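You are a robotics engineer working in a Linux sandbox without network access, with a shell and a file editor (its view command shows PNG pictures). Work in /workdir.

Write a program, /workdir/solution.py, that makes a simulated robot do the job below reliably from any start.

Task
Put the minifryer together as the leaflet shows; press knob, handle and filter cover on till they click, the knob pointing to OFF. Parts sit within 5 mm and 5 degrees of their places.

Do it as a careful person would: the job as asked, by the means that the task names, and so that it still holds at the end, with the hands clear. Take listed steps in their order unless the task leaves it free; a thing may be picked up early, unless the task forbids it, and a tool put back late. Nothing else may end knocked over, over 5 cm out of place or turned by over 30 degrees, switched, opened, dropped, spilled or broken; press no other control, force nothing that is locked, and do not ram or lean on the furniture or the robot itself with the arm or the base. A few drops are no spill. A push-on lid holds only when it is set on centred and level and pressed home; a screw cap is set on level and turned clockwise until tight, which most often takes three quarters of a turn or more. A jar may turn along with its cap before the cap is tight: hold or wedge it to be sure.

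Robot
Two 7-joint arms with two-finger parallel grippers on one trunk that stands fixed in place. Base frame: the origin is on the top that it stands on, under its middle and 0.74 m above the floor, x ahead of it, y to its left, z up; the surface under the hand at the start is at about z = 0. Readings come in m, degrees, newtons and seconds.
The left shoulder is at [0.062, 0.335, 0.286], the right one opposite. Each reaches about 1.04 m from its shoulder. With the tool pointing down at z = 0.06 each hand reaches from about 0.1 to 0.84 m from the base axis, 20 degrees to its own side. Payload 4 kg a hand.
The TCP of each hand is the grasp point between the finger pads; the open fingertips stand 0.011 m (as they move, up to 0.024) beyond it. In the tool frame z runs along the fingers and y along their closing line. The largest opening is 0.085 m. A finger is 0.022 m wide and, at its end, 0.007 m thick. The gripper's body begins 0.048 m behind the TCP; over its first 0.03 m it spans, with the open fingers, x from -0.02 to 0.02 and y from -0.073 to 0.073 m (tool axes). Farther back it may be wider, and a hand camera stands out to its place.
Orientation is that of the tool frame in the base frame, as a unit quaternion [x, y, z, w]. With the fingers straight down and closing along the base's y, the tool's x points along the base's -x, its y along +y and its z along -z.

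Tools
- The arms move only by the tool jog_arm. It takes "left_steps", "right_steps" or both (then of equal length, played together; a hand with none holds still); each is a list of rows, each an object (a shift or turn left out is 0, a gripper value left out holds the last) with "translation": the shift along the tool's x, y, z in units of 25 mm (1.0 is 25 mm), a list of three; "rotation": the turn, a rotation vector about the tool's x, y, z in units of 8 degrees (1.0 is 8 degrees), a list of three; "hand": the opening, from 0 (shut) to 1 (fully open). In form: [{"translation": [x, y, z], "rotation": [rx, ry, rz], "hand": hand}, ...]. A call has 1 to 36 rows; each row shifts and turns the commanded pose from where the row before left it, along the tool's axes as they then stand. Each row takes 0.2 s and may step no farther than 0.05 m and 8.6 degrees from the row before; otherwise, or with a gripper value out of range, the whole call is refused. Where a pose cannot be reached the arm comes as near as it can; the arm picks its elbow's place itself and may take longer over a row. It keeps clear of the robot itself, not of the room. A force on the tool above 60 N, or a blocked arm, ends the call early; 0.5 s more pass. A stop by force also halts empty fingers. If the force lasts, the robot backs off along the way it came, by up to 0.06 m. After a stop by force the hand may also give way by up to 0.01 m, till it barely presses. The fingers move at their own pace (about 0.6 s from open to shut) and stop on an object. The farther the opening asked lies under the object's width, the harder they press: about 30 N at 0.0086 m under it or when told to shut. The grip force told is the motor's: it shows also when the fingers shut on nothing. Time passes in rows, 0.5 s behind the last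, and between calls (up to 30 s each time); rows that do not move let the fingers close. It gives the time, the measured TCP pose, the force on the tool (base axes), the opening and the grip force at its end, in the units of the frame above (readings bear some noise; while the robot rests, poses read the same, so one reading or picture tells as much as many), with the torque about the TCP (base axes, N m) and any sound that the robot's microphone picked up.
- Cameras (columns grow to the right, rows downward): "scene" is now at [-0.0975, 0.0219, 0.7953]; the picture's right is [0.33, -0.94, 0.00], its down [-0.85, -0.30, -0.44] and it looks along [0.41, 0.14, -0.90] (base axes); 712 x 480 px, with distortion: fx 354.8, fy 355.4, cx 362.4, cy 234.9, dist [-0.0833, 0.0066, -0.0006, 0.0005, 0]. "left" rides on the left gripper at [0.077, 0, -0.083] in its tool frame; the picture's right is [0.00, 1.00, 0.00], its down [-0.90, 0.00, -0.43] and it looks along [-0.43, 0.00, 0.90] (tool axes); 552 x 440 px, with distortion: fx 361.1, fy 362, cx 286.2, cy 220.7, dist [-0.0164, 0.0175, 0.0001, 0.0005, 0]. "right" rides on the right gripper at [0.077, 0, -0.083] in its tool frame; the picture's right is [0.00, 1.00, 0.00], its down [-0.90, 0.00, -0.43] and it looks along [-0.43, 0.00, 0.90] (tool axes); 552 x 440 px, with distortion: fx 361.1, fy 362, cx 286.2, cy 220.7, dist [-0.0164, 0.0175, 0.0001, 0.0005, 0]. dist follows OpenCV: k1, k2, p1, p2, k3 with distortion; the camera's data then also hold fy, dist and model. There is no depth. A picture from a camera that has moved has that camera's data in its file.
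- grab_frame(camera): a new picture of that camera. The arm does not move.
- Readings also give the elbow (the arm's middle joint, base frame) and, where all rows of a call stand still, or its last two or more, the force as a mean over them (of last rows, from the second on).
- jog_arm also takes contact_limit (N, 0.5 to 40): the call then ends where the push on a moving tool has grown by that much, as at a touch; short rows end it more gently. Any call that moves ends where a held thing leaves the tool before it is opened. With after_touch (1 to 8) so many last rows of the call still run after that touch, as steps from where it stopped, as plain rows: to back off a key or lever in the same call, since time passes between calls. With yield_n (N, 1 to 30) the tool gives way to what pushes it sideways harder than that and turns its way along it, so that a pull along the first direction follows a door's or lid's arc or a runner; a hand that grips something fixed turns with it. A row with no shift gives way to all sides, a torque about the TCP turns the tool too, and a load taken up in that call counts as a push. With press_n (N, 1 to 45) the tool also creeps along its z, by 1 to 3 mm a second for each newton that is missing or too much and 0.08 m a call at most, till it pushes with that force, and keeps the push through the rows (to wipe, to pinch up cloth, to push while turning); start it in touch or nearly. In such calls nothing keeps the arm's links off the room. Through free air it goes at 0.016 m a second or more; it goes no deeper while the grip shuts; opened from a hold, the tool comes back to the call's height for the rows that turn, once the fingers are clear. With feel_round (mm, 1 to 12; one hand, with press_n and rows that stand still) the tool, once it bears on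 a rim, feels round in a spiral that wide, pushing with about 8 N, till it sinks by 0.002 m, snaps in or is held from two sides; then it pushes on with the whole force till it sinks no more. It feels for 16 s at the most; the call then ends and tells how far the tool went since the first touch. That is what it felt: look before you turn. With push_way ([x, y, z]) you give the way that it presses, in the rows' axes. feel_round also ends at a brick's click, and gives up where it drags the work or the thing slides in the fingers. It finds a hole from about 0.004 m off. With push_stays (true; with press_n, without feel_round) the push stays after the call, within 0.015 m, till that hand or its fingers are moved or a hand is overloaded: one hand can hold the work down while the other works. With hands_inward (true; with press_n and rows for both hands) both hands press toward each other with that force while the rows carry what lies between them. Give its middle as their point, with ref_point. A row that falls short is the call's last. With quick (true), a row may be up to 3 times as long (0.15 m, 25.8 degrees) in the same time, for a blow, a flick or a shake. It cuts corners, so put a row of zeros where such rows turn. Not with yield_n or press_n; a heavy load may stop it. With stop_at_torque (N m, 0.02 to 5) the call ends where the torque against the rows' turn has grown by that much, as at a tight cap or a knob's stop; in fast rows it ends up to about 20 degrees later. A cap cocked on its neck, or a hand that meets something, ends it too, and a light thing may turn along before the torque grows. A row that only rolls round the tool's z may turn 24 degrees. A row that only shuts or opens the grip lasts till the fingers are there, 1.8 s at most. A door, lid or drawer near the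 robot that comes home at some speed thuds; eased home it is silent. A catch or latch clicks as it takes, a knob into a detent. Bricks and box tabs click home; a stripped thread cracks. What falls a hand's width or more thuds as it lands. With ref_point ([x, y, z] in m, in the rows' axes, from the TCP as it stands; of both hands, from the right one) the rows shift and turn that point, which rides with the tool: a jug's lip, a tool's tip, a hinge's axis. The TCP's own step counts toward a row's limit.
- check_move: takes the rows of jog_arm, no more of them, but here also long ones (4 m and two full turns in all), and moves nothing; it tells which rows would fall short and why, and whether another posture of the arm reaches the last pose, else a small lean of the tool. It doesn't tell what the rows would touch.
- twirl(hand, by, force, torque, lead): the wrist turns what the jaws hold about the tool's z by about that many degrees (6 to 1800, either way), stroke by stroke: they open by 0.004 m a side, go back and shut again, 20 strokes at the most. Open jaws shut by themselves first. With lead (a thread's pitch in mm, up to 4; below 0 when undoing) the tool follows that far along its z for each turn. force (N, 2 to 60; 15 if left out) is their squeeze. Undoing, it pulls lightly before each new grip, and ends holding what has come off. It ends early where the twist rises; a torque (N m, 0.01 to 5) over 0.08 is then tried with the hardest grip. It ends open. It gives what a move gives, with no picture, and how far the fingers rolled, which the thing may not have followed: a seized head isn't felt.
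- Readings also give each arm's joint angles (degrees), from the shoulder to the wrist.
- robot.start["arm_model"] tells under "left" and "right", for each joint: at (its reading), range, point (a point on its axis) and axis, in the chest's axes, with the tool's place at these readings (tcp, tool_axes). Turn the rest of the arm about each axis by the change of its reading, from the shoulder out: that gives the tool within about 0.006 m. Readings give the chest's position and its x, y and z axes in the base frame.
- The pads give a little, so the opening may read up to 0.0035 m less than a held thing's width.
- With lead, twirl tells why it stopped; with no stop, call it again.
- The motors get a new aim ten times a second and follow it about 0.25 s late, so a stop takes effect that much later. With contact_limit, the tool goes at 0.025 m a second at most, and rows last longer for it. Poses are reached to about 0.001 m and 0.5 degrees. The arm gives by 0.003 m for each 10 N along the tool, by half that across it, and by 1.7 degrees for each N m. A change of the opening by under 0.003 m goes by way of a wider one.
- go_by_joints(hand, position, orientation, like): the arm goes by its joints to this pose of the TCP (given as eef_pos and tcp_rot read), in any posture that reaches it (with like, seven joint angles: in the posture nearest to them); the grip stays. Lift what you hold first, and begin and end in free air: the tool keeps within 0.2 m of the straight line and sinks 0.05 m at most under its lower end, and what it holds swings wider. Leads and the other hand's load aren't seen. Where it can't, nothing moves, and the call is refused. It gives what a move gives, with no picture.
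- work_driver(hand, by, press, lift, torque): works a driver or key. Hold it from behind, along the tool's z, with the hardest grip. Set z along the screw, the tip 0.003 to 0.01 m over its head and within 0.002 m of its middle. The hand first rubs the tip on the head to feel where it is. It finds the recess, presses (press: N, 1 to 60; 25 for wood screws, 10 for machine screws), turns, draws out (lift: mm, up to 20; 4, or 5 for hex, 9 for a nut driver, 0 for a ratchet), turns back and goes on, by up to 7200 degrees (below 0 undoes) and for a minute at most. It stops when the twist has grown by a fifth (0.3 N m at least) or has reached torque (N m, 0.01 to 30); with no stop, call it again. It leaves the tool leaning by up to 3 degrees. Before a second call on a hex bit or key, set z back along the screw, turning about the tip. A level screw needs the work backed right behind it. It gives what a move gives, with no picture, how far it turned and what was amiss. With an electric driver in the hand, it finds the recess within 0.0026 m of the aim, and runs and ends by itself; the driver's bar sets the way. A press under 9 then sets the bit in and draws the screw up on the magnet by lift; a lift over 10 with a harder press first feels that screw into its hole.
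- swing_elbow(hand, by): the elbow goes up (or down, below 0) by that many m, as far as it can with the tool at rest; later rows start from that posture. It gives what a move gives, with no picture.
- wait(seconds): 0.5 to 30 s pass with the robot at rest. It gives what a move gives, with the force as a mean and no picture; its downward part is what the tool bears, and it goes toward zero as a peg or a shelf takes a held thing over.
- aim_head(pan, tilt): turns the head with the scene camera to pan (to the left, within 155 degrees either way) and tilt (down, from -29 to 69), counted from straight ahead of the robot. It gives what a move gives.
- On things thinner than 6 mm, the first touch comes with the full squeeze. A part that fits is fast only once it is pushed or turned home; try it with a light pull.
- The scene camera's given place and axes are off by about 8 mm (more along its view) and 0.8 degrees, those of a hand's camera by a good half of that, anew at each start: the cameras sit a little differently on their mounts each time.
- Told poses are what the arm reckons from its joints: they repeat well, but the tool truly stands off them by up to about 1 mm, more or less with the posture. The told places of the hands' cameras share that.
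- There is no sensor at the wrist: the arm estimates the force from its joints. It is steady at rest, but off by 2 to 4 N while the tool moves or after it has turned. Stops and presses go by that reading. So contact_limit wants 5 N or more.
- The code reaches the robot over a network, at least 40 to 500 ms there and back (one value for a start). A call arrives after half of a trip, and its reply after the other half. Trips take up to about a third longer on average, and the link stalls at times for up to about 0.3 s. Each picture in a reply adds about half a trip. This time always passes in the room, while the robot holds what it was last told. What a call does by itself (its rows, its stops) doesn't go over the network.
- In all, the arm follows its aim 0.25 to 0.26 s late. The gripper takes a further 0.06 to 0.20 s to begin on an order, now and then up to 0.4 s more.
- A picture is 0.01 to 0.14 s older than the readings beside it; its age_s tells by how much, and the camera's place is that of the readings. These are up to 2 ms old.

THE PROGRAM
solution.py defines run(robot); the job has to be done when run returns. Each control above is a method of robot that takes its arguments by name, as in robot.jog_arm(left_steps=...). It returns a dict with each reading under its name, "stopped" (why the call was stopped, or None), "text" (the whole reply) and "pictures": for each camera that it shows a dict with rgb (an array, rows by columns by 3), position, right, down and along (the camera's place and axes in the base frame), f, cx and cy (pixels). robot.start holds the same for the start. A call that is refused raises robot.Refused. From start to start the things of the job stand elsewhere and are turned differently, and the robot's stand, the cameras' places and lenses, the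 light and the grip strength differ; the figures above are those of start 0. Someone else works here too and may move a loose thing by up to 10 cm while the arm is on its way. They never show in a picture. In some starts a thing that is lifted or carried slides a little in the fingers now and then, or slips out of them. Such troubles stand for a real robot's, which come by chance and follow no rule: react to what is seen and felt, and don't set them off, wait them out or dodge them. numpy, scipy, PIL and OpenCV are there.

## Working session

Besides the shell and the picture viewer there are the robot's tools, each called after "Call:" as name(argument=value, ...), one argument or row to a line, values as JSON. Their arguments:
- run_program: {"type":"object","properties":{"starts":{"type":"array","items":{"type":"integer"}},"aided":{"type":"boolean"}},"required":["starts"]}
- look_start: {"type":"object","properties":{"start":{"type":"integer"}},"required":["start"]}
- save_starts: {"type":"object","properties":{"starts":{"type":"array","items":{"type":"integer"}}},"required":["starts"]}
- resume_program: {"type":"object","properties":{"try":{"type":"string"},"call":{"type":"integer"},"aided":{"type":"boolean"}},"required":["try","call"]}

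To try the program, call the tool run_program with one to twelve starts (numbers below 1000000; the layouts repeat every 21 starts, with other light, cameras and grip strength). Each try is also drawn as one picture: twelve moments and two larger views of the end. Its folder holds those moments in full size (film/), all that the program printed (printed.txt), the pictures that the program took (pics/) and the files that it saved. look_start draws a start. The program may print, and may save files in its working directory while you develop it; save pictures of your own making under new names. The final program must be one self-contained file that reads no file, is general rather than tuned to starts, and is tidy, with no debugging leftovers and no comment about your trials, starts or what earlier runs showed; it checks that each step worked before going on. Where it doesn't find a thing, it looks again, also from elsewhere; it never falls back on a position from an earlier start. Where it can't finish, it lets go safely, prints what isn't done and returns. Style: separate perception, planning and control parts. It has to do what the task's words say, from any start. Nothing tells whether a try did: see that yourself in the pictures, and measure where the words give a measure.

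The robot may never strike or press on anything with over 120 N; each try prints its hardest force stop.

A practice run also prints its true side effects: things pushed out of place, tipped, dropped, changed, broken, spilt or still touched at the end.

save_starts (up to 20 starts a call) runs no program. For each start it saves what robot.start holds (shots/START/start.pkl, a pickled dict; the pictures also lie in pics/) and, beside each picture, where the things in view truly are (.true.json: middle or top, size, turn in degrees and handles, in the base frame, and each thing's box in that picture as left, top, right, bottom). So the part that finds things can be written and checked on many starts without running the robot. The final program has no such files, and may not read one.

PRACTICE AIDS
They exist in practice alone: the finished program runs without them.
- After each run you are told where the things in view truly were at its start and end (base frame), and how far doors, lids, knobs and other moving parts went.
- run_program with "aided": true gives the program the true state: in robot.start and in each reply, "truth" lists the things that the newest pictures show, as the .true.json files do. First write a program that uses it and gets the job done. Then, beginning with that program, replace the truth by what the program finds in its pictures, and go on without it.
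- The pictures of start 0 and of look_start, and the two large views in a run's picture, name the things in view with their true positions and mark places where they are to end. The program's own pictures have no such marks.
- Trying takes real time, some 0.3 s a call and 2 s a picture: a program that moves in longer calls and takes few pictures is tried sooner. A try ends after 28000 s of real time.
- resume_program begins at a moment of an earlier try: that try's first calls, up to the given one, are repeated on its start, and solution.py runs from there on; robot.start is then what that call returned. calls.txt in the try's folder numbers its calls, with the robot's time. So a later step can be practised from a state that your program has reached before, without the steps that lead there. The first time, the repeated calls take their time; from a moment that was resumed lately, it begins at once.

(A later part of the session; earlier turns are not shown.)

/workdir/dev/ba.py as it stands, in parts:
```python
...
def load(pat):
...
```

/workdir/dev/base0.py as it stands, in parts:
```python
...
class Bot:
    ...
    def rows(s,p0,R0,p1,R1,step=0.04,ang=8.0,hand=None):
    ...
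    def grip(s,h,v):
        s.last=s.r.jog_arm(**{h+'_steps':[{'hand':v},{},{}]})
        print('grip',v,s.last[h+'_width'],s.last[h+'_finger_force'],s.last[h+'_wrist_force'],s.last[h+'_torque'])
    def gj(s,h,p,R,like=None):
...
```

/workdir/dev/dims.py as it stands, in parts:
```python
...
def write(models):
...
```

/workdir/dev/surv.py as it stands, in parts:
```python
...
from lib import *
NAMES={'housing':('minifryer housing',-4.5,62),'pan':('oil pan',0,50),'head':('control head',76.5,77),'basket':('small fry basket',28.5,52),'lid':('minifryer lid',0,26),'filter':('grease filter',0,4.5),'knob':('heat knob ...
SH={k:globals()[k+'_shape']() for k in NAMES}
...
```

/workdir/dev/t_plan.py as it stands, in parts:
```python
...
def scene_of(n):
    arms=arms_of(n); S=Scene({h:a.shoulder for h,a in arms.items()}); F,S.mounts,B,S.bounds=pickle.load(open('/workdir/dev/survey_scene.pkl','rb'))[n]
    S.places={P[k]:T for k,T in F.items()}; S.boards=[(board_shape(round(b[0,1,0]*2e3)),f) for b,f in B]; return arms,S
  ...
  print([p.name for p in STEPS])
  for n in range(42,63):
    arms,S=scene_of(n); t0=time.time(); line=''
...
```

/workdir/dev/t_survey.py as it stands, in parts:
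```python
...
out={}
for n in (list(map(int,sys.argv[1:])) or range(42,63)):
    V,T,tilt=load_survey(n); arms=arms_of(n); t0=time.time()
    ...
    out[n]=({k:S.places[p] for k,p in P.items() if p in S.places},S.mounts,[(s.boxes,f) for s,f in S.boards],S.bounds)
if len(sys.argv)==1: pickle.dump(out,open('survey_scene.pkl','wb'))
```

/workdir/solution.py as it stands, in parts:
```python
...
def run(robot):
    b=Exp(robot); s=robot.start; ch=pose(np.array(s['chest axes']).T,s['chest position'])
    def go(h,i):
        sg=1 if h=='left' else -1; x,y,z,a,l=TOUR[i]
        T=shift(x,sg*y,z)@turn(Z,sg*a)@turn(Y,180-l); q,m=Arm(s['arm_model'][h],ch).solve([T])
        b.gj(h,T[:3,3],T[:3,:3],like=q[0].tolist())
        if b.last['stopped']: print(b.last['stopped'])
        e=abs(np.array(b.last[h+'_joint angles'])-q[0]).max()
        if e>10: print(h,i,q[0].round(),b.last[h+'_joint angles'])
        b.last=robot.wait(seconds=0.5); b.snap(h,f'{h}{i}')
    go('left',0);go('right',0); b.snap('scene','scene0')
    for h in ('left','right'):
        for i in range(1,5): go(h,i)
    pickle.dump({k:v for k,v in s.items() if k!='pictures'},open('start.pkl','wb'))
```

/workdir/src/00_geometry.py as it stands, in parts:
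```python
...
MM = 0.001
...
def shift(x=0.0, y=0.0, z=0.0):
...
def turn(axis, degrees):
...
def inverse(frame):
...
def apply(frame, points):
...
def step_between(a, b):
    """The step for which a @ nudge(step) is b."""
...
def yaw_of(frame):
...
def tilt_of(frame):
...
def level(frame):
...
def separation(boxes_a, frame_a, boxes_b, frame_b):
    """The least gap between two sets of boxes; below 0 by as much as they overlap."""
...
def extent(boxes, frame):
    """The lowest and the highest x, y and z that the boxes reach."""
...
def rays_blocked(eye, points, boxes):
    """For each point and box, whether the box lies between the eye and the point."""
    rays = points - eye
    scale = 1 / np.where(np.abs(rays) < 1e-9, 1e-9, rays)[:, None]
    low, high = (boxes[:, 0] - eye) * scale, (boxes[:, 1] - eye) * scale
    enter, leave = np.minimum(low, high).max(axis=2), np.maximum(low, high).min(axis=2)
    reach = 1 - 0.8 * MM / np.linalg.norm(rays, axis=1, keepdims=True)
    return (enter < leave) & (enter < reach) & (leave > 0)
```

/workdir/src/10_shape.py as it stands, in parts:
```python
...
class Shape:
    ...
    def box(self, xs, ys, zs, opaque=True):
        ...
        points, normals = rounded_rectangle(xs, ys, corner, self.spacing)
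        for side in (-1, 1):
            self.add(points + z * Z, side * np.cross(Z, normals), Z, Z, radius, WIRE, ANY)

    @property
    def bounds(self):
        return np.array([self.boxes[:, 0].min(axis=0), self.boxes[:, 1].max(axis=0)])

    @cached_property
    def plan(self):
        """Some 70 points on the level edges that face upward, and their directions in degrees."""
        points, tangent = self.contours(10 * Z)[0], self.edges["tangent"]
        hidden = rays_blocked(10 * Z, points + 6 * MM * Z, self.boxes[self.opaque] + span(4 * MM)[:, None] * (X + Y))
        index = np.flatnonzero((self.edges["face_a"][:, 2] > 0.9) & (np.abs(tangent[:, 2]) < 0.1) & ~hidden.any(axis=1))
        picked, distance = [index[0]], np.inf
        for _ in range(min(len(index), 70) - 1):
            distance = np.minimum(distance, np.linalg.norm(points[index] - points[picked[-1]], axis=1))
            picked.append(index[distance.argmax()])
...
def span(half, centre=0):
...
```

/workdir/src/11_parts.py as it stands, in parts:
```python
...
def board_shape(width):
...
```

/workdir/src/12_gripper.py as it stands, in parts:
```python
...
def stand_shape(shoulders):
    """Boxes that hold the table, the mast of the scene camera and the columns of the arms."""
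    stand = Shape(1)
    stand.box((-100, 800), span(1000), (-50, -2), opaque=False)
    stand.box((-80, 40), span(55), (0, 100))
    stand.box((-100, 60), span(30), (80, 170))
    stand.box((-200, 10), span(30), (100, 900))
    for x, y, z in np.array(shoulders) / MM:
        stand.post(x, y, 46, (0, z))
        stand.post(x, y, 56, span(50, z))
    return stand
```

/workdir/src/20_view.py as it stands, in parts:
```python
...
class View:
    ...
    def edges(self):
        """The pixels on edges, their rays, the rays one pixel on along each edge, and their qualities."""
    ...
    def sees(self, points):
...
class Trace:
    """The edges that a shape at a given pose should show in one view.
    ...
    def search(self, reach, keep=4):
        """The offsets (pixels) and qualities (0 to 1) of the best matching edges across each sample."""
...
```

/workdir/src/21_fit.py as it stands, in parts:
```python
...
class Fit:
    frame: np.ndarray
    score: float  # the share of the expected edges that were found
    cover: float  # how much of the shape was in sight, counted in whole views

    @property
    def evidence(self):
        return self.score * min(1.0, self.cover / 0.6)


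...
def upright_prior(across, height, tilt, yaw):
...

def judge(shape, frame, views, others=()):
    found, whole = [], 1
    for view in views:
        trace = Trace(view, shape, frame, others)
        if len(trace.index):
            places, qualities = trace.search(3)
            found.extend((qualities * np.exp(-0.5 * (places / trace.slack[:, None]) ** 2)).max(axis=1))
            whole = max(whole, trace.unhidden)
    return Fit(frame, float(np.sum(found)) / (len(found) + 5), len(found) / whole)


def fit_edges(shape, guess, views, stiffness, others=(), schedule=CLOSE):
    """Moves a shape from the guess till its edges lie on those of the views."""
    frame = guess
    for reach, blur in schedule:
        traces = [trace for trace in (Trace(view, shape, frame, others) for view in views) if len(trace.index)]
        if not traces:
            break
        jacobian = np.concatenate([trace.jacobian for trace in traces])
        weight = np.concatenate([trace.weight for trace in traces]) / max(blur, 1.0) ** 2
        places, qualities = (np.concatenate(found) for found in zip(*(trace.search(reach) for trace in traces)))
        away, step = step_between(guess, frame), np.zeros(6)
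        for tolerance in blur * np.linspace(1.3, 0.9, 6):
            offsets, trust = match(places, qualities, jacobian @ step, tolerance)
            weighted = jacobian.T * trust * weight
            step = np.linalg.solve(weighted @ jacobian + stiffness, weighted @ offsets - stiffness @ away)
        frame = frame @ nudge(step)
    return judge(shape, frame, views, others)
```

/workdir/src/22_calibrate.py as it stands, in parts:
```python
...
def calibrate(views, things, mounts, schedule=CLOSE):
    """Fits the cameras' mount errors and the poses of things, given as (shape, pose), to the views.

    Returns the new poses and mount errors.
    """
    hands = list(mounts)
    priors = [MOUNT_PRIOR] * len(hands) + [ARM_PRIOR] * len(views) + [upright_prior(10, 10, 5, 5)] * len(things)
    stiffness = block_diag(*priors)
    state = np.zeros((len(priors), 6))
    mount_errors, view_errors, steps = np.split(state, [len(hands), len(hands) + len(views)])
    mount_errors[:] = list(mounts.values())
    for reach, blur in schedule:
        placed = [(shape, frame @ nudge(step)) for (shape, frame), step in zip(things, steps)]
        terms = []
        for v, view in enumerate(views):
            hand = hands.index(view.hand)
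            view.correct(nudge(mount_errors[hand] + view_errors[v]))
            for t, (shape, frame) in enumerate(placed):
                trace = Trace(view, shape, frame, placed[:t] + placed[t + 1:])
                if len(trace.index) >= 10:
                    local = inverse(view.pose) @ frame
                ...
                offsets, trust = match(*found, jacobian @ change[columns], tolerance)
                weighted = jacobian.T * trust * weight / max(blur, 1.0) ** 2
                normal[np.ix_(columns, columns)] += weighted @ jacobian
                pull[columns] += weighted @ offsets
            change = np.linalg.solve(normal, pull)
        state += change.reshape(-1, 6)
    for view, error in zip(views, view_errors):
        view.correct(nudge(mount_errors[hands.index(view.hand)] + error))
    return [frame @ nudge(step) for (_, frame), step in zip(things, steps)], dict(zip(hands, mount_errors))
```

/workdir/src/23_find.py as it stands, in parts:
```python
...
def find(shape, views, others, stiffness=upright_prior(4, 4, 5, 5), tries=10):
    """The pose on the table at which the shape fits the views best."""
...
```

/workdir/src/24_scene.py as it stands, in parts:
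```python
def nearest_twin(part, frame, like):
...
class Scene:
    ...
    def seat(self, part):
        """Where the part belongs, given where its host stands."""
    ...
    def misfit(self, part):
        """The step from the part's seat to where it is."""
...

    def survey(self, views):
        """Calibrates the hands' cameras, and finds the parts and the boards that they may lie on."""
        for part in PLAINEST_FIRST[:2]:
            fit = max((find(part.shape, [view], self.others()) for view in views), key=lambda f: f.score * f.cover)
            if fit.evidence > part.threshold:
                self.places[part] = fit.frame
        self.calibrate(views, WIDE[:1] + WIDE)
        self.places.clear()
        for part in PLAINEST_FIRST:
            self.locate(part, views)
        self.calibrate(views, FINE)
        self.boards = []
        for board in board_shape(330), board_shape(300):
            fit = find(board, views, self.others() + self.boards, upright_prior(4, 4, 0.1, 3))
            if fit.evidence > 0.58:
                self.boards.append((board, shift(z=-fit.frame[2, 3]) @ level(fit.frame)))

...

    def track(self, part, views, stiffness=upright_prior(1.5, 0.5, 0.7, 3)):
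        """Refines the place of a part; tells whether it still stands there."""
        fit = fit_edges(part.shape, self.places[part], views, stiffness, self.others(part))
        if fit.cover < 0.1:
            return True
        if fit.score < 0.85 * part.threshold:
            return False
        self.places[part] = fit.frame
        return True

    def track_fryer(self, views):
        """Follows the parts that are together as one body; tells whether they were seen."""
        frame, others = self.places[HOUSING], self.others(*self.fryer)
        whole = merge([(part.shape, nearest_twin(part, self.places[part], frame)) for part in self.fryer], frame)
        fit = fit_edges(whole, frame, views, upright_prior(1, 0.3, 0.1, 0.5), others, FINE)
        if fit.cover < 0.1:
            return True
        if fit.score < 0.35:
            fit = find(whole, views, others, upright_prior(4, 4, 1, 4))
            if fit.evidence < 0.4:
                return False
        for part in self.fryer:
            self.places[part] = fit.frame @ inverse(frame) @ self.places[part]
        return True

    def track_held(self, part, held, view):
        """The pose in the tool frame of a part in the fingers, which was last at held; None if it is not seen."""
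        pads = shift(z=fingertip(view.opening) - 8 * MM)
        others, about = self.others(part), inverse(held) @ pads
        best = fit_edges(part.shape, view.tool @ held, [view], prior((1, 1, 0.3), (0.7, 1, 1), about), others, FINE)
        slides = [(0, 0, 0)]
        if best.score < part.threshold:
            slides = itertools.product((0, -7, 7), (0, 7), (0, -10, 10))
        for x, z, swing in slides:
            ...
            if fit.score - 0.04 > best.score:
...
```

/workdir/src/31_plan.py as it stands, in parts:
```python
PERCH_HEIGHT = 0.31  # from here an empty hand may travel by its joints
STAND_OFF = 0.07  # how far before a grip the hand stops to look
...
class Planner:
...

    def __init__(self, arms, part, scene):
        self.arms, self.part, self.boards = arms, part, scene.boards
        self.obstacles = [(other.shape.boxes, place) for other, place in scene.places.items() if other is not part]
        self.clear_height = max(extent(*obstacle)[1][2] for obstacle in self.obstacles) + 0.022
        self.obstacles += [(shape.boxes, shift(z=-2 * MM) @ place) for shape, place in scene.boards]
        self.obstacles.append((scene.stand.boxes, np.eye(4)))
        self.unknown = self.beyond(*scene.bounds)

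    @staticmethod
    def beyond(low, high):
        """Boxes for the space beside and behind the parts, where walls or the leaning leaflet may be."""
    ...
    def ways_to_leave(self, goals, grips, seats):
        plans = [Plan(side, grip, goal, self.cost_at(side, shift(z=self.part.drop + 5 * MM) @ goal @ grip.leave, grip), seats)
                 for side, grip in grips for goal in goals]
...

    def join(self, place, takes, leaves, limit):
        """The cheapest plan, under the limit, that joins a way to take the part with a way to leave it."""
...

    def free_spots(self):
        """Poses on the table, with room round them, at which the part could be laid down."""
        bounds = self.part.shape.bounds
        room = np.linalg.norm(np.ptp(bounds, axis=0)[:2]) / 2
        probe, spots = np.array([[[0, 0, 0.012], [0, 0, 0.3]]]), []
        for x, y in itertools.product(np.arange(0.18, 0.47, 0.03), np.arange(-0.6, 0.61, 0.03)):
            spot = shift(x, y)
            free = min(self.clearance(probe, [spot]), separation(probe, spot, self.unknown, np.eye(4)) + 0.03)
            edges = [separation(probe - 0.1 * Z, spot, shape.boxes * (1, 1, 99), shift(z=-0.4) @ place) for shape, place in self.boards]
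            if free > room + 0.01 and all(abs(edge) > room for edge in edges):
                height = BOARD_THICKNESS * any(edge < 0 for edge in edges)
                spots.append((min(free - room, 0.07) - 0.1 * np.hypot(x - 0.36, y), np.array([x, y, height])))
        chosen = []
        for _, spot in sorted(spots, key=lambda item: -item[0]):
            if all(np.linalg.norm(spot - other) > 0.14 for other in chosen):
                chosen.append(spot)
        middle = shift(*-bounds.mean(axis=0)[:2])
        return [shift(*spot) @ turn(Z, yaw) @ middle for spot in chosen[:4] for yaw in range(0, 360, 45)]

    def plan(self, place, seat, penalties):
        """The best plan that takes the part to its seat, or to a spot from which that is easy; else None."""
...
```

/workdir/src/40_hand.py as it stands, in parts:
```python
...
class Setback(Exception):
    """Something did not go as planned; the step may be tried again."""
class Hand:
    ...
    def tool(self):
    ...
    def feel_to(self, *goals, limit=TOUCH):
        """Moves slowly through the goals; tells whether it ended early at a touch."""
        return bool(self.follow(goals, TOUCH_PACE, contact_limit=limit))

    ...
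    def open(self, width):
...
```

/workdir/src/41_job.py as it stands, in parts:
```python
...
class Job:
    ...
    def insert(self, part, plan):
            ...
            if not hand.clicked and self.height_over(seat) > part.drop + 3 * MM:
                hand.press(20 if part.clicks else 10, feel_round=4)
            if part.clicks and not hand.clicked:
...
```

```bash
cd /workdir && python - <<'EOF'
s=open('src/12_gripper.py').read()
s=s.replace("    stand.box((-100, 800), span(1000), (-50, -2), opaque=False)\n","").replace("hold the table, the mast","hold the mast")
open('src/12_gripper.py','w').write(s)
s=open('src/31_plan.py').read()
s=s.replace("        self.obstacles.append((scene.stand.boxes, np.eye(4)))\n","        self.obstacles.append((np.concatenate([scene.stand.boxes, [TABLE_TOP]]), np.eye(4)))\n").replace("PERCH_HEIGHT = ","TABLE_TOP = np.array([[-1, -2, -0.1], [2, 2, -2 * MM]])\nPERCH_HEIGHT = ",1)
open('src/31_plan.py','w').write(s)
s=open('src/21_fit.py').read()
s=s.replace('''def judge(shape, frame, views, others=()):
    found, whole = [], 1
    for view in views:
        trace = Trace(view, shape, frame, others)
        if len(trace.index):
            places, qualities = trace.search(3)
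            found.extend((qualities * np.exp(-0.5 * (places / trace.slack[:, None]) ** 2)).max(axis=1))
            whole = max(whole, trace.unhidden)
''','''def traces_of(shape, frame, views, others):
    some = apply(frame, shape.edges["point"][::5])
    traces = [Trace(view, shape, frame, others) for view in views if view.sees(some).any()]
    return [trace for trace in traces if len(trace.index)]


def judge(shape, frame, views, others=()):
    found, whole = [], 1
    for trace in traces_of(shape, frame, views, others):
        places, qualities = trace.search(3)
        found.extend((qualities * np.exp(-0.5 * (places / trace.slack[:, None]) ** 2)).max(axis=1))
        whole = max(whole, trace.unhidden)
''').replace("        traces = [trace for trace in (Trace(view, shape, frame, others) for view in views) if len(trace.index)]\n","        traces = traces_of(shape, frame, views, others)\n")
open('src/21_fit.py','w').write(s)
s=open('src/10_shape.py').read()
s=s.replace("    @property\n    def bounds","    @cached_property\n    def bounds")
open('src/10_shape.py','w').write(s)
s=open('src/00_geometry.py').read()
s=s.replace("enter, leave = np.minimum(low, high).max(axis=2), np.maximum(low, high).min(axis=2)","enter, leave = np.minimum(low, high).max(axis=0), np.maximum(low, high).min(axis=0)").replace("rays)[:, None]\n    low, high = (boxes[:, 0] - eye) * scale, (boxes[:, 1] - eye) * scale","rays).T.copy()[..., None]\n    low, high = ((boxes[:, end] - eye).T.copy()[:, None] * scale for end in (0, 1))")
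open('src/00_geometry.py','w').write(s)
EOF
cd dev && python -m cProfile -s cumtime t_survey.py 42 52 | head -32 | cut -c1-150
```

```text
0 35 2 
10 32 2  knob 1.9 -4 8.5
         9815684 function calls (9796386 primitive calls) in 68.817 seconds

   Ordered by: cumulative time

   ncalls  tottime  percall  cumtime  percall filename:lineno(function)
    398/1    0.007    0.000   68.853   68.853 {built-in method builtins.exec}
        1    0.001    0.001   68.853   68.853 t_survey.py:1(<module>)
        2    0.001    0.000   67.573   33.787 24_scene.py:28(survey)
       62    0.011    0.000   55.163    0.890 23_find.py:56(find)
       18    0.007    0.000   47.818    2.657 24_scene.py:50(locate)
      440    0.654    0.001   34.019    0.077 21_fit.py:44(fit_edges)
59706/59667    0.061    0.000   30.385    0.001 {built-in method builtins.sorted}
      842    0.048    0.000   30.324    0.036 23_find.py:58(<genexpr>)
      260   22.470    0.086   30.276    0.116 23_find.py:22(propose)
     2200    0.108    0.000   20.257    0.009 21_fit.py:29(traces_of)
     9588    2.760    0.000   19.837    0.002 20_view.py:90(__init__)
     9250    3.504    0.000   11.624    0.001 20_view.py:120(search)
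     8797    0.052    0.000    9.079    0.001 21_fit.py:53(<genexpr>)
9741/8861    0.008    0.000    6.700    0.001 {built-in method builtins.max}
       44    0.000    0.000    6.691    0.152 24_scene.py:31(<genexpr>)
      440    0.062    0.000    6.003    0.014 21_fit.py:35(judge)
    65631    2.183    0.000    5.076    0.000 00_geometry.py:110(rays_blocked)
    63448    0.417    0.000    4.829    0.000 20_view.py:75(sample)
      620    2.164    0.003    4.455    0.007 23_find.py:5(edge_map)
    47244    3.688    0.000    4.418    0.000 20_view.py:51(project)
   402736    3.614    0.000    3.614    0.000 {method 'reduce' of 'numpy.ufunc' objects}
    26448    0.246    0.000    3.483    0.000 20_view.py:70(sees)
     9601    1.071    0.000    3.407    0.000 10_shape.py:133(contours)
   134699    1.164    0.000    3.332    0.000 _linalg.py:2623(norm)
    63448    3.239    0.000    3.239    0.000 {remap}
```

```bash
cd /workdir && python - <<'EOF'
s=open('src/22_calibrate.py').read()
s=s.replace("[upright_prior(10, 10, 5, 5)] * len(things)","[thing[2] for thing in things]").replace("given as (shape, pose), to","given as (shape, pose, prior), to").replace("for (shape, frame), step in","for (shape, frame, _), step in").replace("for (_, frame), step in","for (_, frame, _), step in")
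open('src/22_calibrate.py','w').write(s)
s=open('src/24_scene.py').read()
old=s[s.index("    def survey"):s.index("    def track(self")]
s=s.replace(old,'''    def support(self, part, frame, margin=0.0):
        """The height of the surface under a part, or None if the part lies across the edge of a board."""
        footprint = part.shape.bounds[None] + np.outer((-1, 1), (margin, margin, 0.05))
        for board, place in self.boards:
            if separation(footprint, level(frame), board.boxes, place) < 0:
                overhang = np.abs(extent(footprint, inverse(place) @ level(frame))) - board.bounds[1]
                return BOARD_THICKNESS if overhang[:, :2].max() < 0 else None
        return 0.0

    def settled(self, part, frame):
        """The pose at which a part seen at frame can rest, and the prior that keeps it resting."""
        height = self.support(part, frame, -1 * MM)
        if height is None or abs(frame[2, 3] - height) > 4 * MM:
            return frame, upright_prior(5, 5, 5, 5)
        return shift(z=height - frame[2, 3]) @ level(frame), upright_prior(5, 0.3, 0.2, 5)

    def survey(self, views):
        """Calibrates the hands' cameras, and finds the parts and the boards that they may lie on."""
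        marks = []
        for part in PLAINEST_FIRST[:2]:
            fit = max((find(part.shape, [view], []) for view in views), key=lambda f: f.score * f.cover)
            if fit.evidence > part.threshold:
                marks.append((part.shape, fit.frame, upright_prior(10, 10, 5, 5)))
        _, self.mounts = calibrate(views, marks, self.mounts, WIDE[:1] + WIDE)
        self.places, self.boards = {}, []
        for part in PLAINEST_FIRST:
            self.locate(part, views)
        for board in board_shape(330), board_shape(300):
            fit = find(board, views, self.others() + self.boards, upright_prior(4, 4, 0.1, 3))
            if fit.evidence > 0.58:
                self.boards.append((board, shift(z=-fit.frame[2, 3]) @ level(fit.frame)))
        marks = [(part.shape, *self.settled(part, place)) for part, place in self.places.items()]
        places, self.mounts = calibrate(views, marks, self.mounts, FINE)
        self.places = dict(zip(self.places, places))

    def locate(self, part, views):
        """Looks for a loose part anywhere in the views; tells whether it was found."""
        others = self.others(part)
        fit = find(part.shape, views, others)
        if fit.cover:
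            middle = shift(*part.shape.bounds.mean(axis=0))
            guesses = [fit.frame @ middle @ turn(Z, yaw) @ inverse(middle) for yaw in range(0, 360, part.lookalike)]
            fits = [fit_edges(part.shape, guess, views, upright_prior(3, 3, 5, 10), others) for guess in guesses]
            fit = max(fits, key=lambda f: f.evidence)
        if fit.evidence < part.threshold:
            return False
        if self.boards:
            guess, stiffness = self.settled(part, fit.frame)
            resting = fit_edges(part.shape, guess, views, stiffness, others)
            fit = resting if resting.score > fit.score - 0.06 else fit
        self.places[part] = fit.frame
        low, high = extent(part.shape.boxes, fit.frame)
        self.bounds = np.minimum(self.bounds[0], low), np.maximum(self.bounds[1], high)
        return True

''')
open('src/24_scene.py','w').write(s)
s=open('src/31_plan.py').read()
old=s[s.index("    def free_spots"):s.index("    def plan(self")]
s=s.replace(old,'''    def free_spots(self):
        """Poses on the table, with room round them, at which the part could be laid down."""
        bounds = self.part.shape.bounds
        middle, radius = shift(*-bounds.mean(axis=0)[:2]), np.linalg.norm(np.ptp(bounds, axis=0)[:2]) / 2
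        probe, spots = np.array([[[0, 0, 0.012], [0, 0, 0.3]]]), []
        for x, y in itertools.product(np.arange(0.18, 0.47, 0.03), np.arange(-0.6, 0.61, 0.03)):
            free = min(separation(probe, shift(x, y), *thing) for thing in self.things + [(self.unknown, np.eye(4))])
            if free > radius:
                spots.append((min(free - radius, 0.07) - 0.1 * np.hypot(2 * (x - 0.36), y), x, y))
        poses, chosen = [], []
        for _, *spot in sorted(spots, reverse=True):
            if len(chosen) < 4 and all(np.hypot(*np.subtract(spot, other)) > 0.12 for other in chosen):
                frames = [shift(*spot) @ turn(Z, yaw) @ middle for yaw in range(0, 360, 45)]
                heights = [self.scene.support(self.part, frame, 5 * MM) for frame in frames]
                flat = [shift(z=height) @ frame for frame, height in zip(frames, heights) if height is not None]
                poses += flat
                chosen += [spot] * bool(flat)
        return poses

''')
old=s[s.index("    def __init__(self, arms"):s.index("    @staticmethod")]
s=s.replace(old,'''    def __init__(self, arms, part, scene):
        self.arms, self.part, self.scene = arms, part, scene
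        self.things = [(shape.boxes, place) for shape, place in scene.others(part)]
        self.ground = [(shape.boxes, shift(z=-2 * MM) @ place) for shape, place in scene.boards] + [(TABLE_TOP, np.eye(4))]
        self.unknown = self.beyond(*scene.bounds)
        self.clear_height = max(extent(*thing)[1][2] for thing in self.things[:-1]) + 0.022

''').replace("for obstacle in self.obstacles)","for obstacle in self.things + self.ground)").replace("np.array([[-1, -2, -0.1], [2, 2, -2 * MM]])","np.array([[[-1, -2, -0.1], [2, 2, -2 * MM]]])")
open('src/31_plan.py','w').write(s)
s=open('dev/t_survey.py').read()
s=s.replace("if len(sys.argv)==1: pickle.dump(out,open('survey_scene.pkl','wb'))","for n in out: pickle.dump(out[n],open(f'/workdir/dev/scenes/{n}.pkl','wb'))")
open('dev/t_survey.py','w').write(s)
s=open('dev/t_plan.py').read()
s=s.replace("open('/workdir/dev/survey_scene.pkl','rb'))[n]","open(f'/workdir/dev/scenes/{n}.pkl','rb'))").replace("for n in range(42,63):","for n in (list(map(int,sys.argv[1:])) or range(42,63)):")
open('dev/t_plan.py','w').write(s)
EOF
cd dev && mkdir -p scenes && export OMP_NUM_THREADS=1 OPENBLAS_NUM_THREADS=1 && (python t_survey.py $(seq 42 52) > /tmp/1.txt & python t_survey.py $(seq 53 62) > /tmp/2.txt; wait; cat /tmp/1.txt /tmp/2.txt)
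```

```text
0 28 2 
1 26 2 
2 26 2  pan 3.2 0 0.5
3 28 2  pan 3.7 0 -0.4
4 27 2 
5 28 2  basket 1.1 -0 2.6
6 27 2 
7 25 2 
8 21 2  filter 0.5 -0 3.7
9 20 2  pan 3.5 -0 0.7
10 23 2 
11 29 2 
12 26 2  knob 0.4 4 0.0
13 27 2 
14 26 2 
15 26 2 
16 27 2 
17 26 2  handle 1.3 -0 3.6
18 27 2  pan 3.1 0 0.6
19 25 2 
20 21 2  filter 3.8 1 -1.0 cover 3.6 -0 0.2
```

```bash
cd /workdir/dev && export OMP_NUM_THREADS=1 OPENBLAS_NUM_THREADS=1 && (python t_plan.py $(seq 42 52) > /tmp/1.txt & python t_plan.py $(seq 53 62) > /tmp/2.txt; wait; cat /tmp/1.txt /tmp/2.txt)
```

```text
['pan', 'control head', 'knob', 'basket', 'handle', 'lid', 'filter', 'filter cover']
 0 11  | l 18  0.7 | r 10  0.8 | l  0  0.2 | l 10  0.5 | r  0  0.1 | l  0  0.1 | l 10  0.5 | l 20  1.7
 1 10  | r 18  2.0 | r  0  0.2 | r  0  0.5 | l 10  0.5 | r  0  0.2 | l  0  0.1 | l  0  0.3 | l  0  0.1
 2 10  | l  9  1.8 | r 10  1.4 | l  0  0.1 | l 10  0.5 | l 30  7.1 | l  0  0.1 | r 10  0.7 | l  0  0.1
 3 13  | l 18  0.9 | r 20  2.8 | l  0  0.1 | l 10  0.5 | l 30  8.1 > l 10  0.5 | l  0  0.1 | l  0  0.2 | r 10  1.5
 4 11  | l  0  1.5 | r  0  0.2 | l  0  0.1 | l 10  0.5 | r 30  3.8 | l  0  0.2 | l  0  0.1 | l  0  0.1
 5 10  | l  9  1.5 | r 10  0.5 | r 30  8.4 > l  0  0.2 | l 10  0.5 | l 20  7.5 > r 10  0.5 | l  0  0.1 | r  0  0.2 | l 10  0.7
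 6 10  | l  9  1.8 | r 20  1.6 | l  0  0.1 | l 10  0.5 | r 20  4.0 | l  0  0.1 | r 10  0.5 | l  0  0.1
 7 20  | l  0  1.4 | r  0  0.2 | l 10  1.1 | l 10  0.5 | r 10  7.0 > r 10  0.5 | l  0  0.1 | l  0  0.1 | l 10  0.5
 8 11  | l  0  1.8 | l 10  1.3 | r 20  1.6 | l 10  0.5 | l 10  6.2 > l 10  0.6 | l  0  0.1 | r 20  2.6 | l  0  0.1
 9 10  | l  9  1.5 | l  0  0.2 | l  0  0.2 | l 10  0.5 | r 10  0.5 | l  0  0.1 | l 10  0.5 | l  0  0.2
10 11  | l 18  1.3 | r  0  0.2 | r 10  0.6 | l  0  0.9 | l  0  0.2 | r  0  0.1 | l 10  0.5 | r 30  3.6
['pan', 'control head', 'knob', 'basket', 'handle', 'lid', 'filter', 'filter cover']
11 11  | r 18  0.6 | r  0  0.1 | l  0  0.9 | r 10  0.5 | l  0  0.1 | r  0  0.1 | r 20  1.9 | r 40 10.5 > r  0  0.2
12 11  | l  0  1.3 | r 10  0.5 | l 10  0.5 | l 10  0.5 | l 20  7.4 > l 10  1.7 | l  0  0.1 | l  0  0.3 | l  0  0.2
13 27  | l  9  1.4 | l 20  1.7 | l  0  0.2 | l 10  0.5 | l 10  4.8 | l  0  0.1 | l 30 10.2 > l  0  0.1 | l  0  0.5
14 11  | l  9  1.8 | r 10  0.7 | l  0  0.1 | l 10  0.5 | l  0  3.0 | l  0  0.1 | l  0  0.2 | r 10  1.0
15 10  | l  0  2.2 | r  0  0.1 | l 20  1.5 | l 10  0.5 | l 10  1.7 | r  0  0.5 | l  0  0.1 | l  0  0.1
16 11  | l  0  1.9 | l 30  3.3 | l  0  0.2 | l 10  0.5 | r  0  0.2 | l  0  0.1 | l  0  0.1 | l 10  0.9
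17 13  | l 18  0.8 | r 10  0.9 | l 10  0.5 | l 10  0.5 | l 20  7.2 > l  0  0.5 | l  0  0.1 | r 20  1.6 | l 10  0.5
18 12  | l 18  0.6 | l 10  1.2 | l 10  1.1 | l 10  0.5 | r  0  5.3 > l  0  0.2 | l  0  0.1 | l  0  0.1 | l 10  0.6
19 11  | l 18  1.0 | l 10  0.8 | l 10  0.4 | l 10  0.5 | r 10  0.7 | l  0  0.1 | r 10  0.4 | l 10  0.5
20 10  | l  0  1.7 | r  0  0.1 | l  0  0.1 | l 10  0.5 | l 10  1.2 | l  0  0.1 | l  0  0.2 | r 10  0.8
```

```bash
cd /workdir && sed -i 's/shift(z=self.part.drop + 5 \* MM)/shift(z=self.part.drop + 8 * MM)/' src/31_plan.py && cat > dev/hooks.py <<'EOF'
# development-only logging, exec'd at the end of solution.py
import pickle as _pk, os as _os, time as _time, traceback as _tb
_os.makedirs('v',exist_ok=True); _LOG=open('log.txt','w',buffering=1); _J={'n':0,'t':0,'truth':{}}
np.set_printoptions(suppress=True,linewidth=200)
_NAMES={'minifryer housing':(HOUSING,-4.5,62),'oil pan':(PAN,0,50),'control head':(HEAD,76.5,77),'small fry basket':(BASKET,28.5,52),'minifryer lid':(LID,0,26),'grease filter':(FILTER,0,4.5),'heat knob':(KNOB,0,11),'basket handle':(HANDLE,36.5,9),'filter cover':(COVER,0,6.5)}
def _log(*a): print('%6.1f'%_J['t'],*a,file=_LOG)
def _st(s): return '(%.1f %.1f %.1f | %.1f %.1f %.1f)'%(*(s[:3]*1e3),*np.degrees(s[3:]))
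def _err(p,T):
    if p not in _J['truth']: return ''
    c,yaw,tilt,y,z=_J['truth'][p]; e=(apply(T,np.array([0,-y,z])*MM)-c)*1e3; per=360/len(p.twins)
    return 'err(%.1f %.1f %.1f yaw %.1f tilt %.1f/%d)'%(*e,(yaw_of(T)-yaw+per/2)%per-per/2,tilt_of(T),tilt)
def _tp(p): c,yaw,tilt,y,z=_J['truth'][p]; return shift(*c)@turn(Z,yaw)@shift(0,y*MM,-z*MM)
def _true(p,host=None):
    if p not in _J['truth'] or p.host not in _J['truth']: return ''
    s=_tp(p.host)@p.seat if host is None or p.host is HOUSING else _tp(HOUSING)@p.host.seat@p.seat
    d=step_between(s,nearest_twin(p,_tp(p),s)); return 'TRUE(%.0f %.0f %.0f yaw %.0f tilt %d)'%(*(d[:3]*1e3),np.degrees(d[5]),_J['truth'][p][2])
def _state():
    j=_J.get('job')
    if j: _pk.dump(dict(places={p.name:T for p,T in j.scene.places.items()},mounts=j.scene.mounts,fryer=[p.name for p in j.scene.fryer],boards=[(s.boxes,f) for s,f in j.scene.boards],bounds=j.scene.bounds,held=j.held,side=j.hand.side,calls=_J.get('calls')),open('v/%03d.state'%_J['n'],'wb'))
def _wrap(cls,name,after=None,before=None):
    f=getattr(cls,name,None)
    if f is None: return
    def g(self,*a,**k):
        b=before(self,*a,**k) if before else None
        r=f(self,*a,**k)
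        if after: after(self,r,b,*a,**k)
        return r
    setattr(cls,name,g)
def _call(h,r,b,control,**k):
    R=h.reply; _J['t']=R['t']; _J['calls']=_J.get('calls',0)+1; s=h.side; rows=k.get(s+'_steps',[{}]); opt={a:v for a,v in k.items() if a in('contact_limit','press_n','feel_round')}
    if 'hand' in rows[0]: opt['hand']=round(rows[0]['hand']*85)
    if opt or r or R.get('heard'): _log('    #%d'%_J['calls'],s[0],control,opt,'z %.1f w %.1f'%(1e3*h.tool[2,3],1e3*h.width),'F',R[s+'_wrist_force'],'G',R[s+'_finger_force'],'HEARD '+str(R['heard']) if R.get('heard') else '',('STOP '+r[:110]) if r else '')
_wrap(Hand,'call',_call)
class _Tap:
    def __init__(s,r): s.r=r
    def __getattr__(s,k): return getattr(s.r,k)
    def grab_frame(s,camera):
        r=s.r.grab_frame(camera=camera); _state(); _J['n']+=1; _J['calls']+=1; h=_J['job'].hands.get(camera)
        for t in r.get('truth') or []:
            if t['name'] in _NAMES: p,y,z=_NAMES[t['name']]; _J['truth'][p]=(np.array(t['centre']),t['yaw'],t['tilt'],y,z)
        _pk.dump({**r['pictures'][camera],'hand':camera,'width':h and h.width,'truth':r.get('truth'),'q':h and h.reply[camera+'_joint angles']},open('v/%03d.pkl'%_J['n'],'wb')); return r
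_fe=fit_edges
def fit_edges(*a,**k):
    f=_fe(*a,**k); _J.setdefault('fits',[]).append(f); return f
def _b(s,p,*a,**k): _J['fits']=[]; return s.places.get(p if isinstance(p,Part) else HOUSING)
def _sc(): return ' '.join('%.2f/%.1f'%(f.score,f.cover) for f in sorted(_J['fits'],key=lambda f:-f.evidence*(len(_J['fits'])>3))[:3])
def _a(tag):
    def f(s,r,b,p,*a,**k):
        p=p if isinstance(p,Part) else HOUSING; T=s.places.get(p)
        _log('  v%d'%_J['n'],tag,p.name,bool(r),_sc(),_st(step_between(b,T)) if b is not None and T is not None else '',_err(p,T) if T is not None else '')
    return f
for _n in ('track','locate','track_fryer'): _wrap(Scene,_n,_a(_n),_b)
_wrap(Scene,'track_held',lambda s,r,b,p,held,v,*a:_log('  v%d'%_J['n'],'held',p.name,_sc(),_st(step_between(held,r)) if r is not None else None,'w %.1f'%(1e3*v.opening),_err(p,s.places[p])),_b)
_wrap(Planner,'plan',lambda s,r,b,*a,**k:_log('PLAN',s.part.name,r and '%s grip %d lean %.0f cost %.1f %s'%(r.side,s.part.grips.index(r.grip) if r.grip in s.part.grips else -1,180-tilt_of(r.grip.take),r.cost,'seat' if r.seats else 'RELAY')))
_wrap(Job,'inspect',lambda s,r,b,*a,**k:(lambda p:_log('DONE',p.name,_st(s.scene.misfit(p)),_true(p)))(a[0] if isinstance(a[0],Part) else a[0].part))
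def _si(self,msg): Exception.__init__(self,msg); _log('SETBACK',msg)
Setback.__init__=_si
def run(robot):
    t0=_time.time(); job=_J['job']=Job(_Tap(robot))
    if _os.path.exists('/workdir/dev/resume.state') and robot.start['t']>0:
        d=_pk.load(open('/workdir/dev/resume.state','rb')); P={p.name:p for p in PLAINEST_FIRST}; S=job.scene
        S.places={P[k]:T for k,T in d['places'].items()}; S.mounts=d['mounts']; S.fryer=[P[k] for k in d['fryer']]; S.bounds=d['bounds']
        S.boards=[(board_shape(round(b[0,1,0]*2e3)),f) for b,f in d['boards']]; job.hand=job.hands[d['side']]; job.survey=lambda:None
    try: job.run()
    except Exception: _log(_tb.format_exc()); print(_tb.format_exc()[-600:])
    _state(); _log('END real %.0f s'%(_time.time()-t0),*[p.name+' '+_true(p,HOUSING) for p in STEPS if _J['truth']])
EOF
cat > dev/build.py <<'EOF'
import sys,glob
s=''.join(open(f).read() for f in sorted(glob.glob('/workdir/src/*.py')))
if 'dev' in sys.argv: s+="\n\nexec(open('/workdir/dev/hooks.py').read())\n"
open('/workdir/solution.py','w').write(s); compile(s,'solution.py','exec'); print(len(s.splitlines()),'lines')
EOF
python dev/build.py dev
```

```text
1562 lines
```

Call:
run_program(
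  starts=[63,64],
  aided=true,
)

```text
start 63: the program ran to its end; ended at 337 s after 134 calls; force stops 0; side effects: minifryer head is still touched; picture: runs/017_start63/film.png
truly, at the start (base frame, m): minifryer housing middle [0.4, 0.184, 0.062], turned -90.0 degrees; oil pan middle [0.183, 0.585, 0.058], turned 7.0 degrees; control head middle [0.561, -0.297, 0.084], turned 98.0 degrees; small fry basket middle [0.439, 0.491, 0.06], turned -175.0 degrees; minifryer lid middle [0.435, -0.051, 0.034], turned -90.0 degrees; grease filter middle [0.178, 0.018, 0.01], turned 14.0 degrees; heat knob middle [0.131, -0.146, 0.011], turned 107.0 degrees; basket handle middle [0.22, 0.214, 0.009], turned 25.0 degrees; filter cover middle [0.251, -0.292, 0.013], turned -170.0 degrees; blue prep board middle [0.365, -0.121, 0.004], turned -90.0 degrees; minifryer leaflet middle [0.65, 0.193, 0.133], turned -89.0 degrees
truly, at the end (base frame, m): minifryer housing middle [0.398, 0.175, 0.062], turned -95.0 degrees; oil pan middle [0.393, 0.173, 0.071], turned -95.0 degrees; control head middle [0.357, 0.187, 0.223], turned 86.0 degrees; small fry basket middle [0.439, 0.491, 0.06], turned -175.0 degrees; minifryer lid middle [0.435, -0.051, 0.034], turned -90.0 degrees; grease filter middle [0.178, 0.018, 0.01], turned 14.0 degrees; heat knob middle [0.131, -0.146, 0.011], turned 107.0 degrees; basket handle middle [0.22, 0.214, 0.009], turned 25.0 degrees; filter cover middle [0.251, -0.292, 0.013], turned -170.0 degrees; minifryer leaflet middle [0.651, 0.23, 0.133], turned -89.0 degrees; white prep board middle [0.342, 0.514, 0.004], turned -85.0 degrees; blue prep board middle [0.365, -0.121, 0.004], turned -90.0 degrees
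Not done: the control head would not go home

start 64: the program ran to its end; ended at 218 s after 95 calls; force stops 0; side effects: minifryer head is still touched; picture: runs/017_start64/film.png
truly, at the start (base frame, m): minifryer housing middle [0.362, 0.024, 0.062], turned -92.0 degrees; oil pan middle [0.231, 0.364, 0.058], turned 89.0 degrees; control head middle [0.187, -0.482, 0.082], turned -78.0 degrees; small fry basket middle [0.432, 0.309, 0.06], turned -172.0 degrees; minifryer lid middle [0.404, -0.191, 0.034], turned -86.0 degrees; grease filter middle [0.149, -0.207, 0.01], turned 148.0 degrees; heat knob middle [0.481, -0.507, 0.011], turned -12.0 degrees; basket handle middle [0.253, 0.19, 0.017], turned 114.0 degrees; filter cover middle [0.254, -0.223, 0.015], turned 133.0 degrees; minifryer leaflet middle [0.647, 0.028, 0.133], turned -91.0 degrees
truly, at the end (base frame, m): minifryer housing middle [0.362, 0.02, 0.062], turned -92.0 degrees; oil pan middle [0.358, 0.017, 0.071], turned 88.0 degrees; control head middle [0.395, 0.018, 0.216], turned -92.0 degrees; small fry basket middle [0.432, 0.309, 0.06], turned -172.0 degrees; minifryer lid middle [0.404, -0.191, 0.034], turned -86.0 degrees; grease filter middle [0.149, -0.207, 0.01], turned 148.0 degrees; heat knob middle [0.481, -0.507, 0.011], turned -12.0 degrees; basket handle middle [0.253, 0.19, 0.017], turned 114.0 degrees; filter cover middle [0.254, -0.223, 0.015], turned 133.0 degrees; minifryer leaflet middle [0.647, 0.028, 0.133], turned -91.0 degrees; blue prep board middle [0.34, -0.266, 0.004], turned -86.0 degrees; white prep board middle [0.333, 0.326, 0.004], turned -82.0 degrees
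Not done: the fryer is not where it was
```

```bash
cd /workdir; ls; wc -l src/*.py
```

```text
dev
pics
runs
shots
solution.py
src
start0
  119 src/00_geometry.py
  168 src/10_shape.py
  140 src/11_parts.py
   48 src/12_gripper.py
   76 src/13_table.py
  153 src/20_view.py
   62 src/21_fit.py
   45 src/22_calibrate.py
   62 src/23_find.py
  126 src/24_scene.py
   47 src/30_arm.py
  177 src/31_plan.py
  101 src/40_hand.py
  235 src/41_job.py
 1559 total
```

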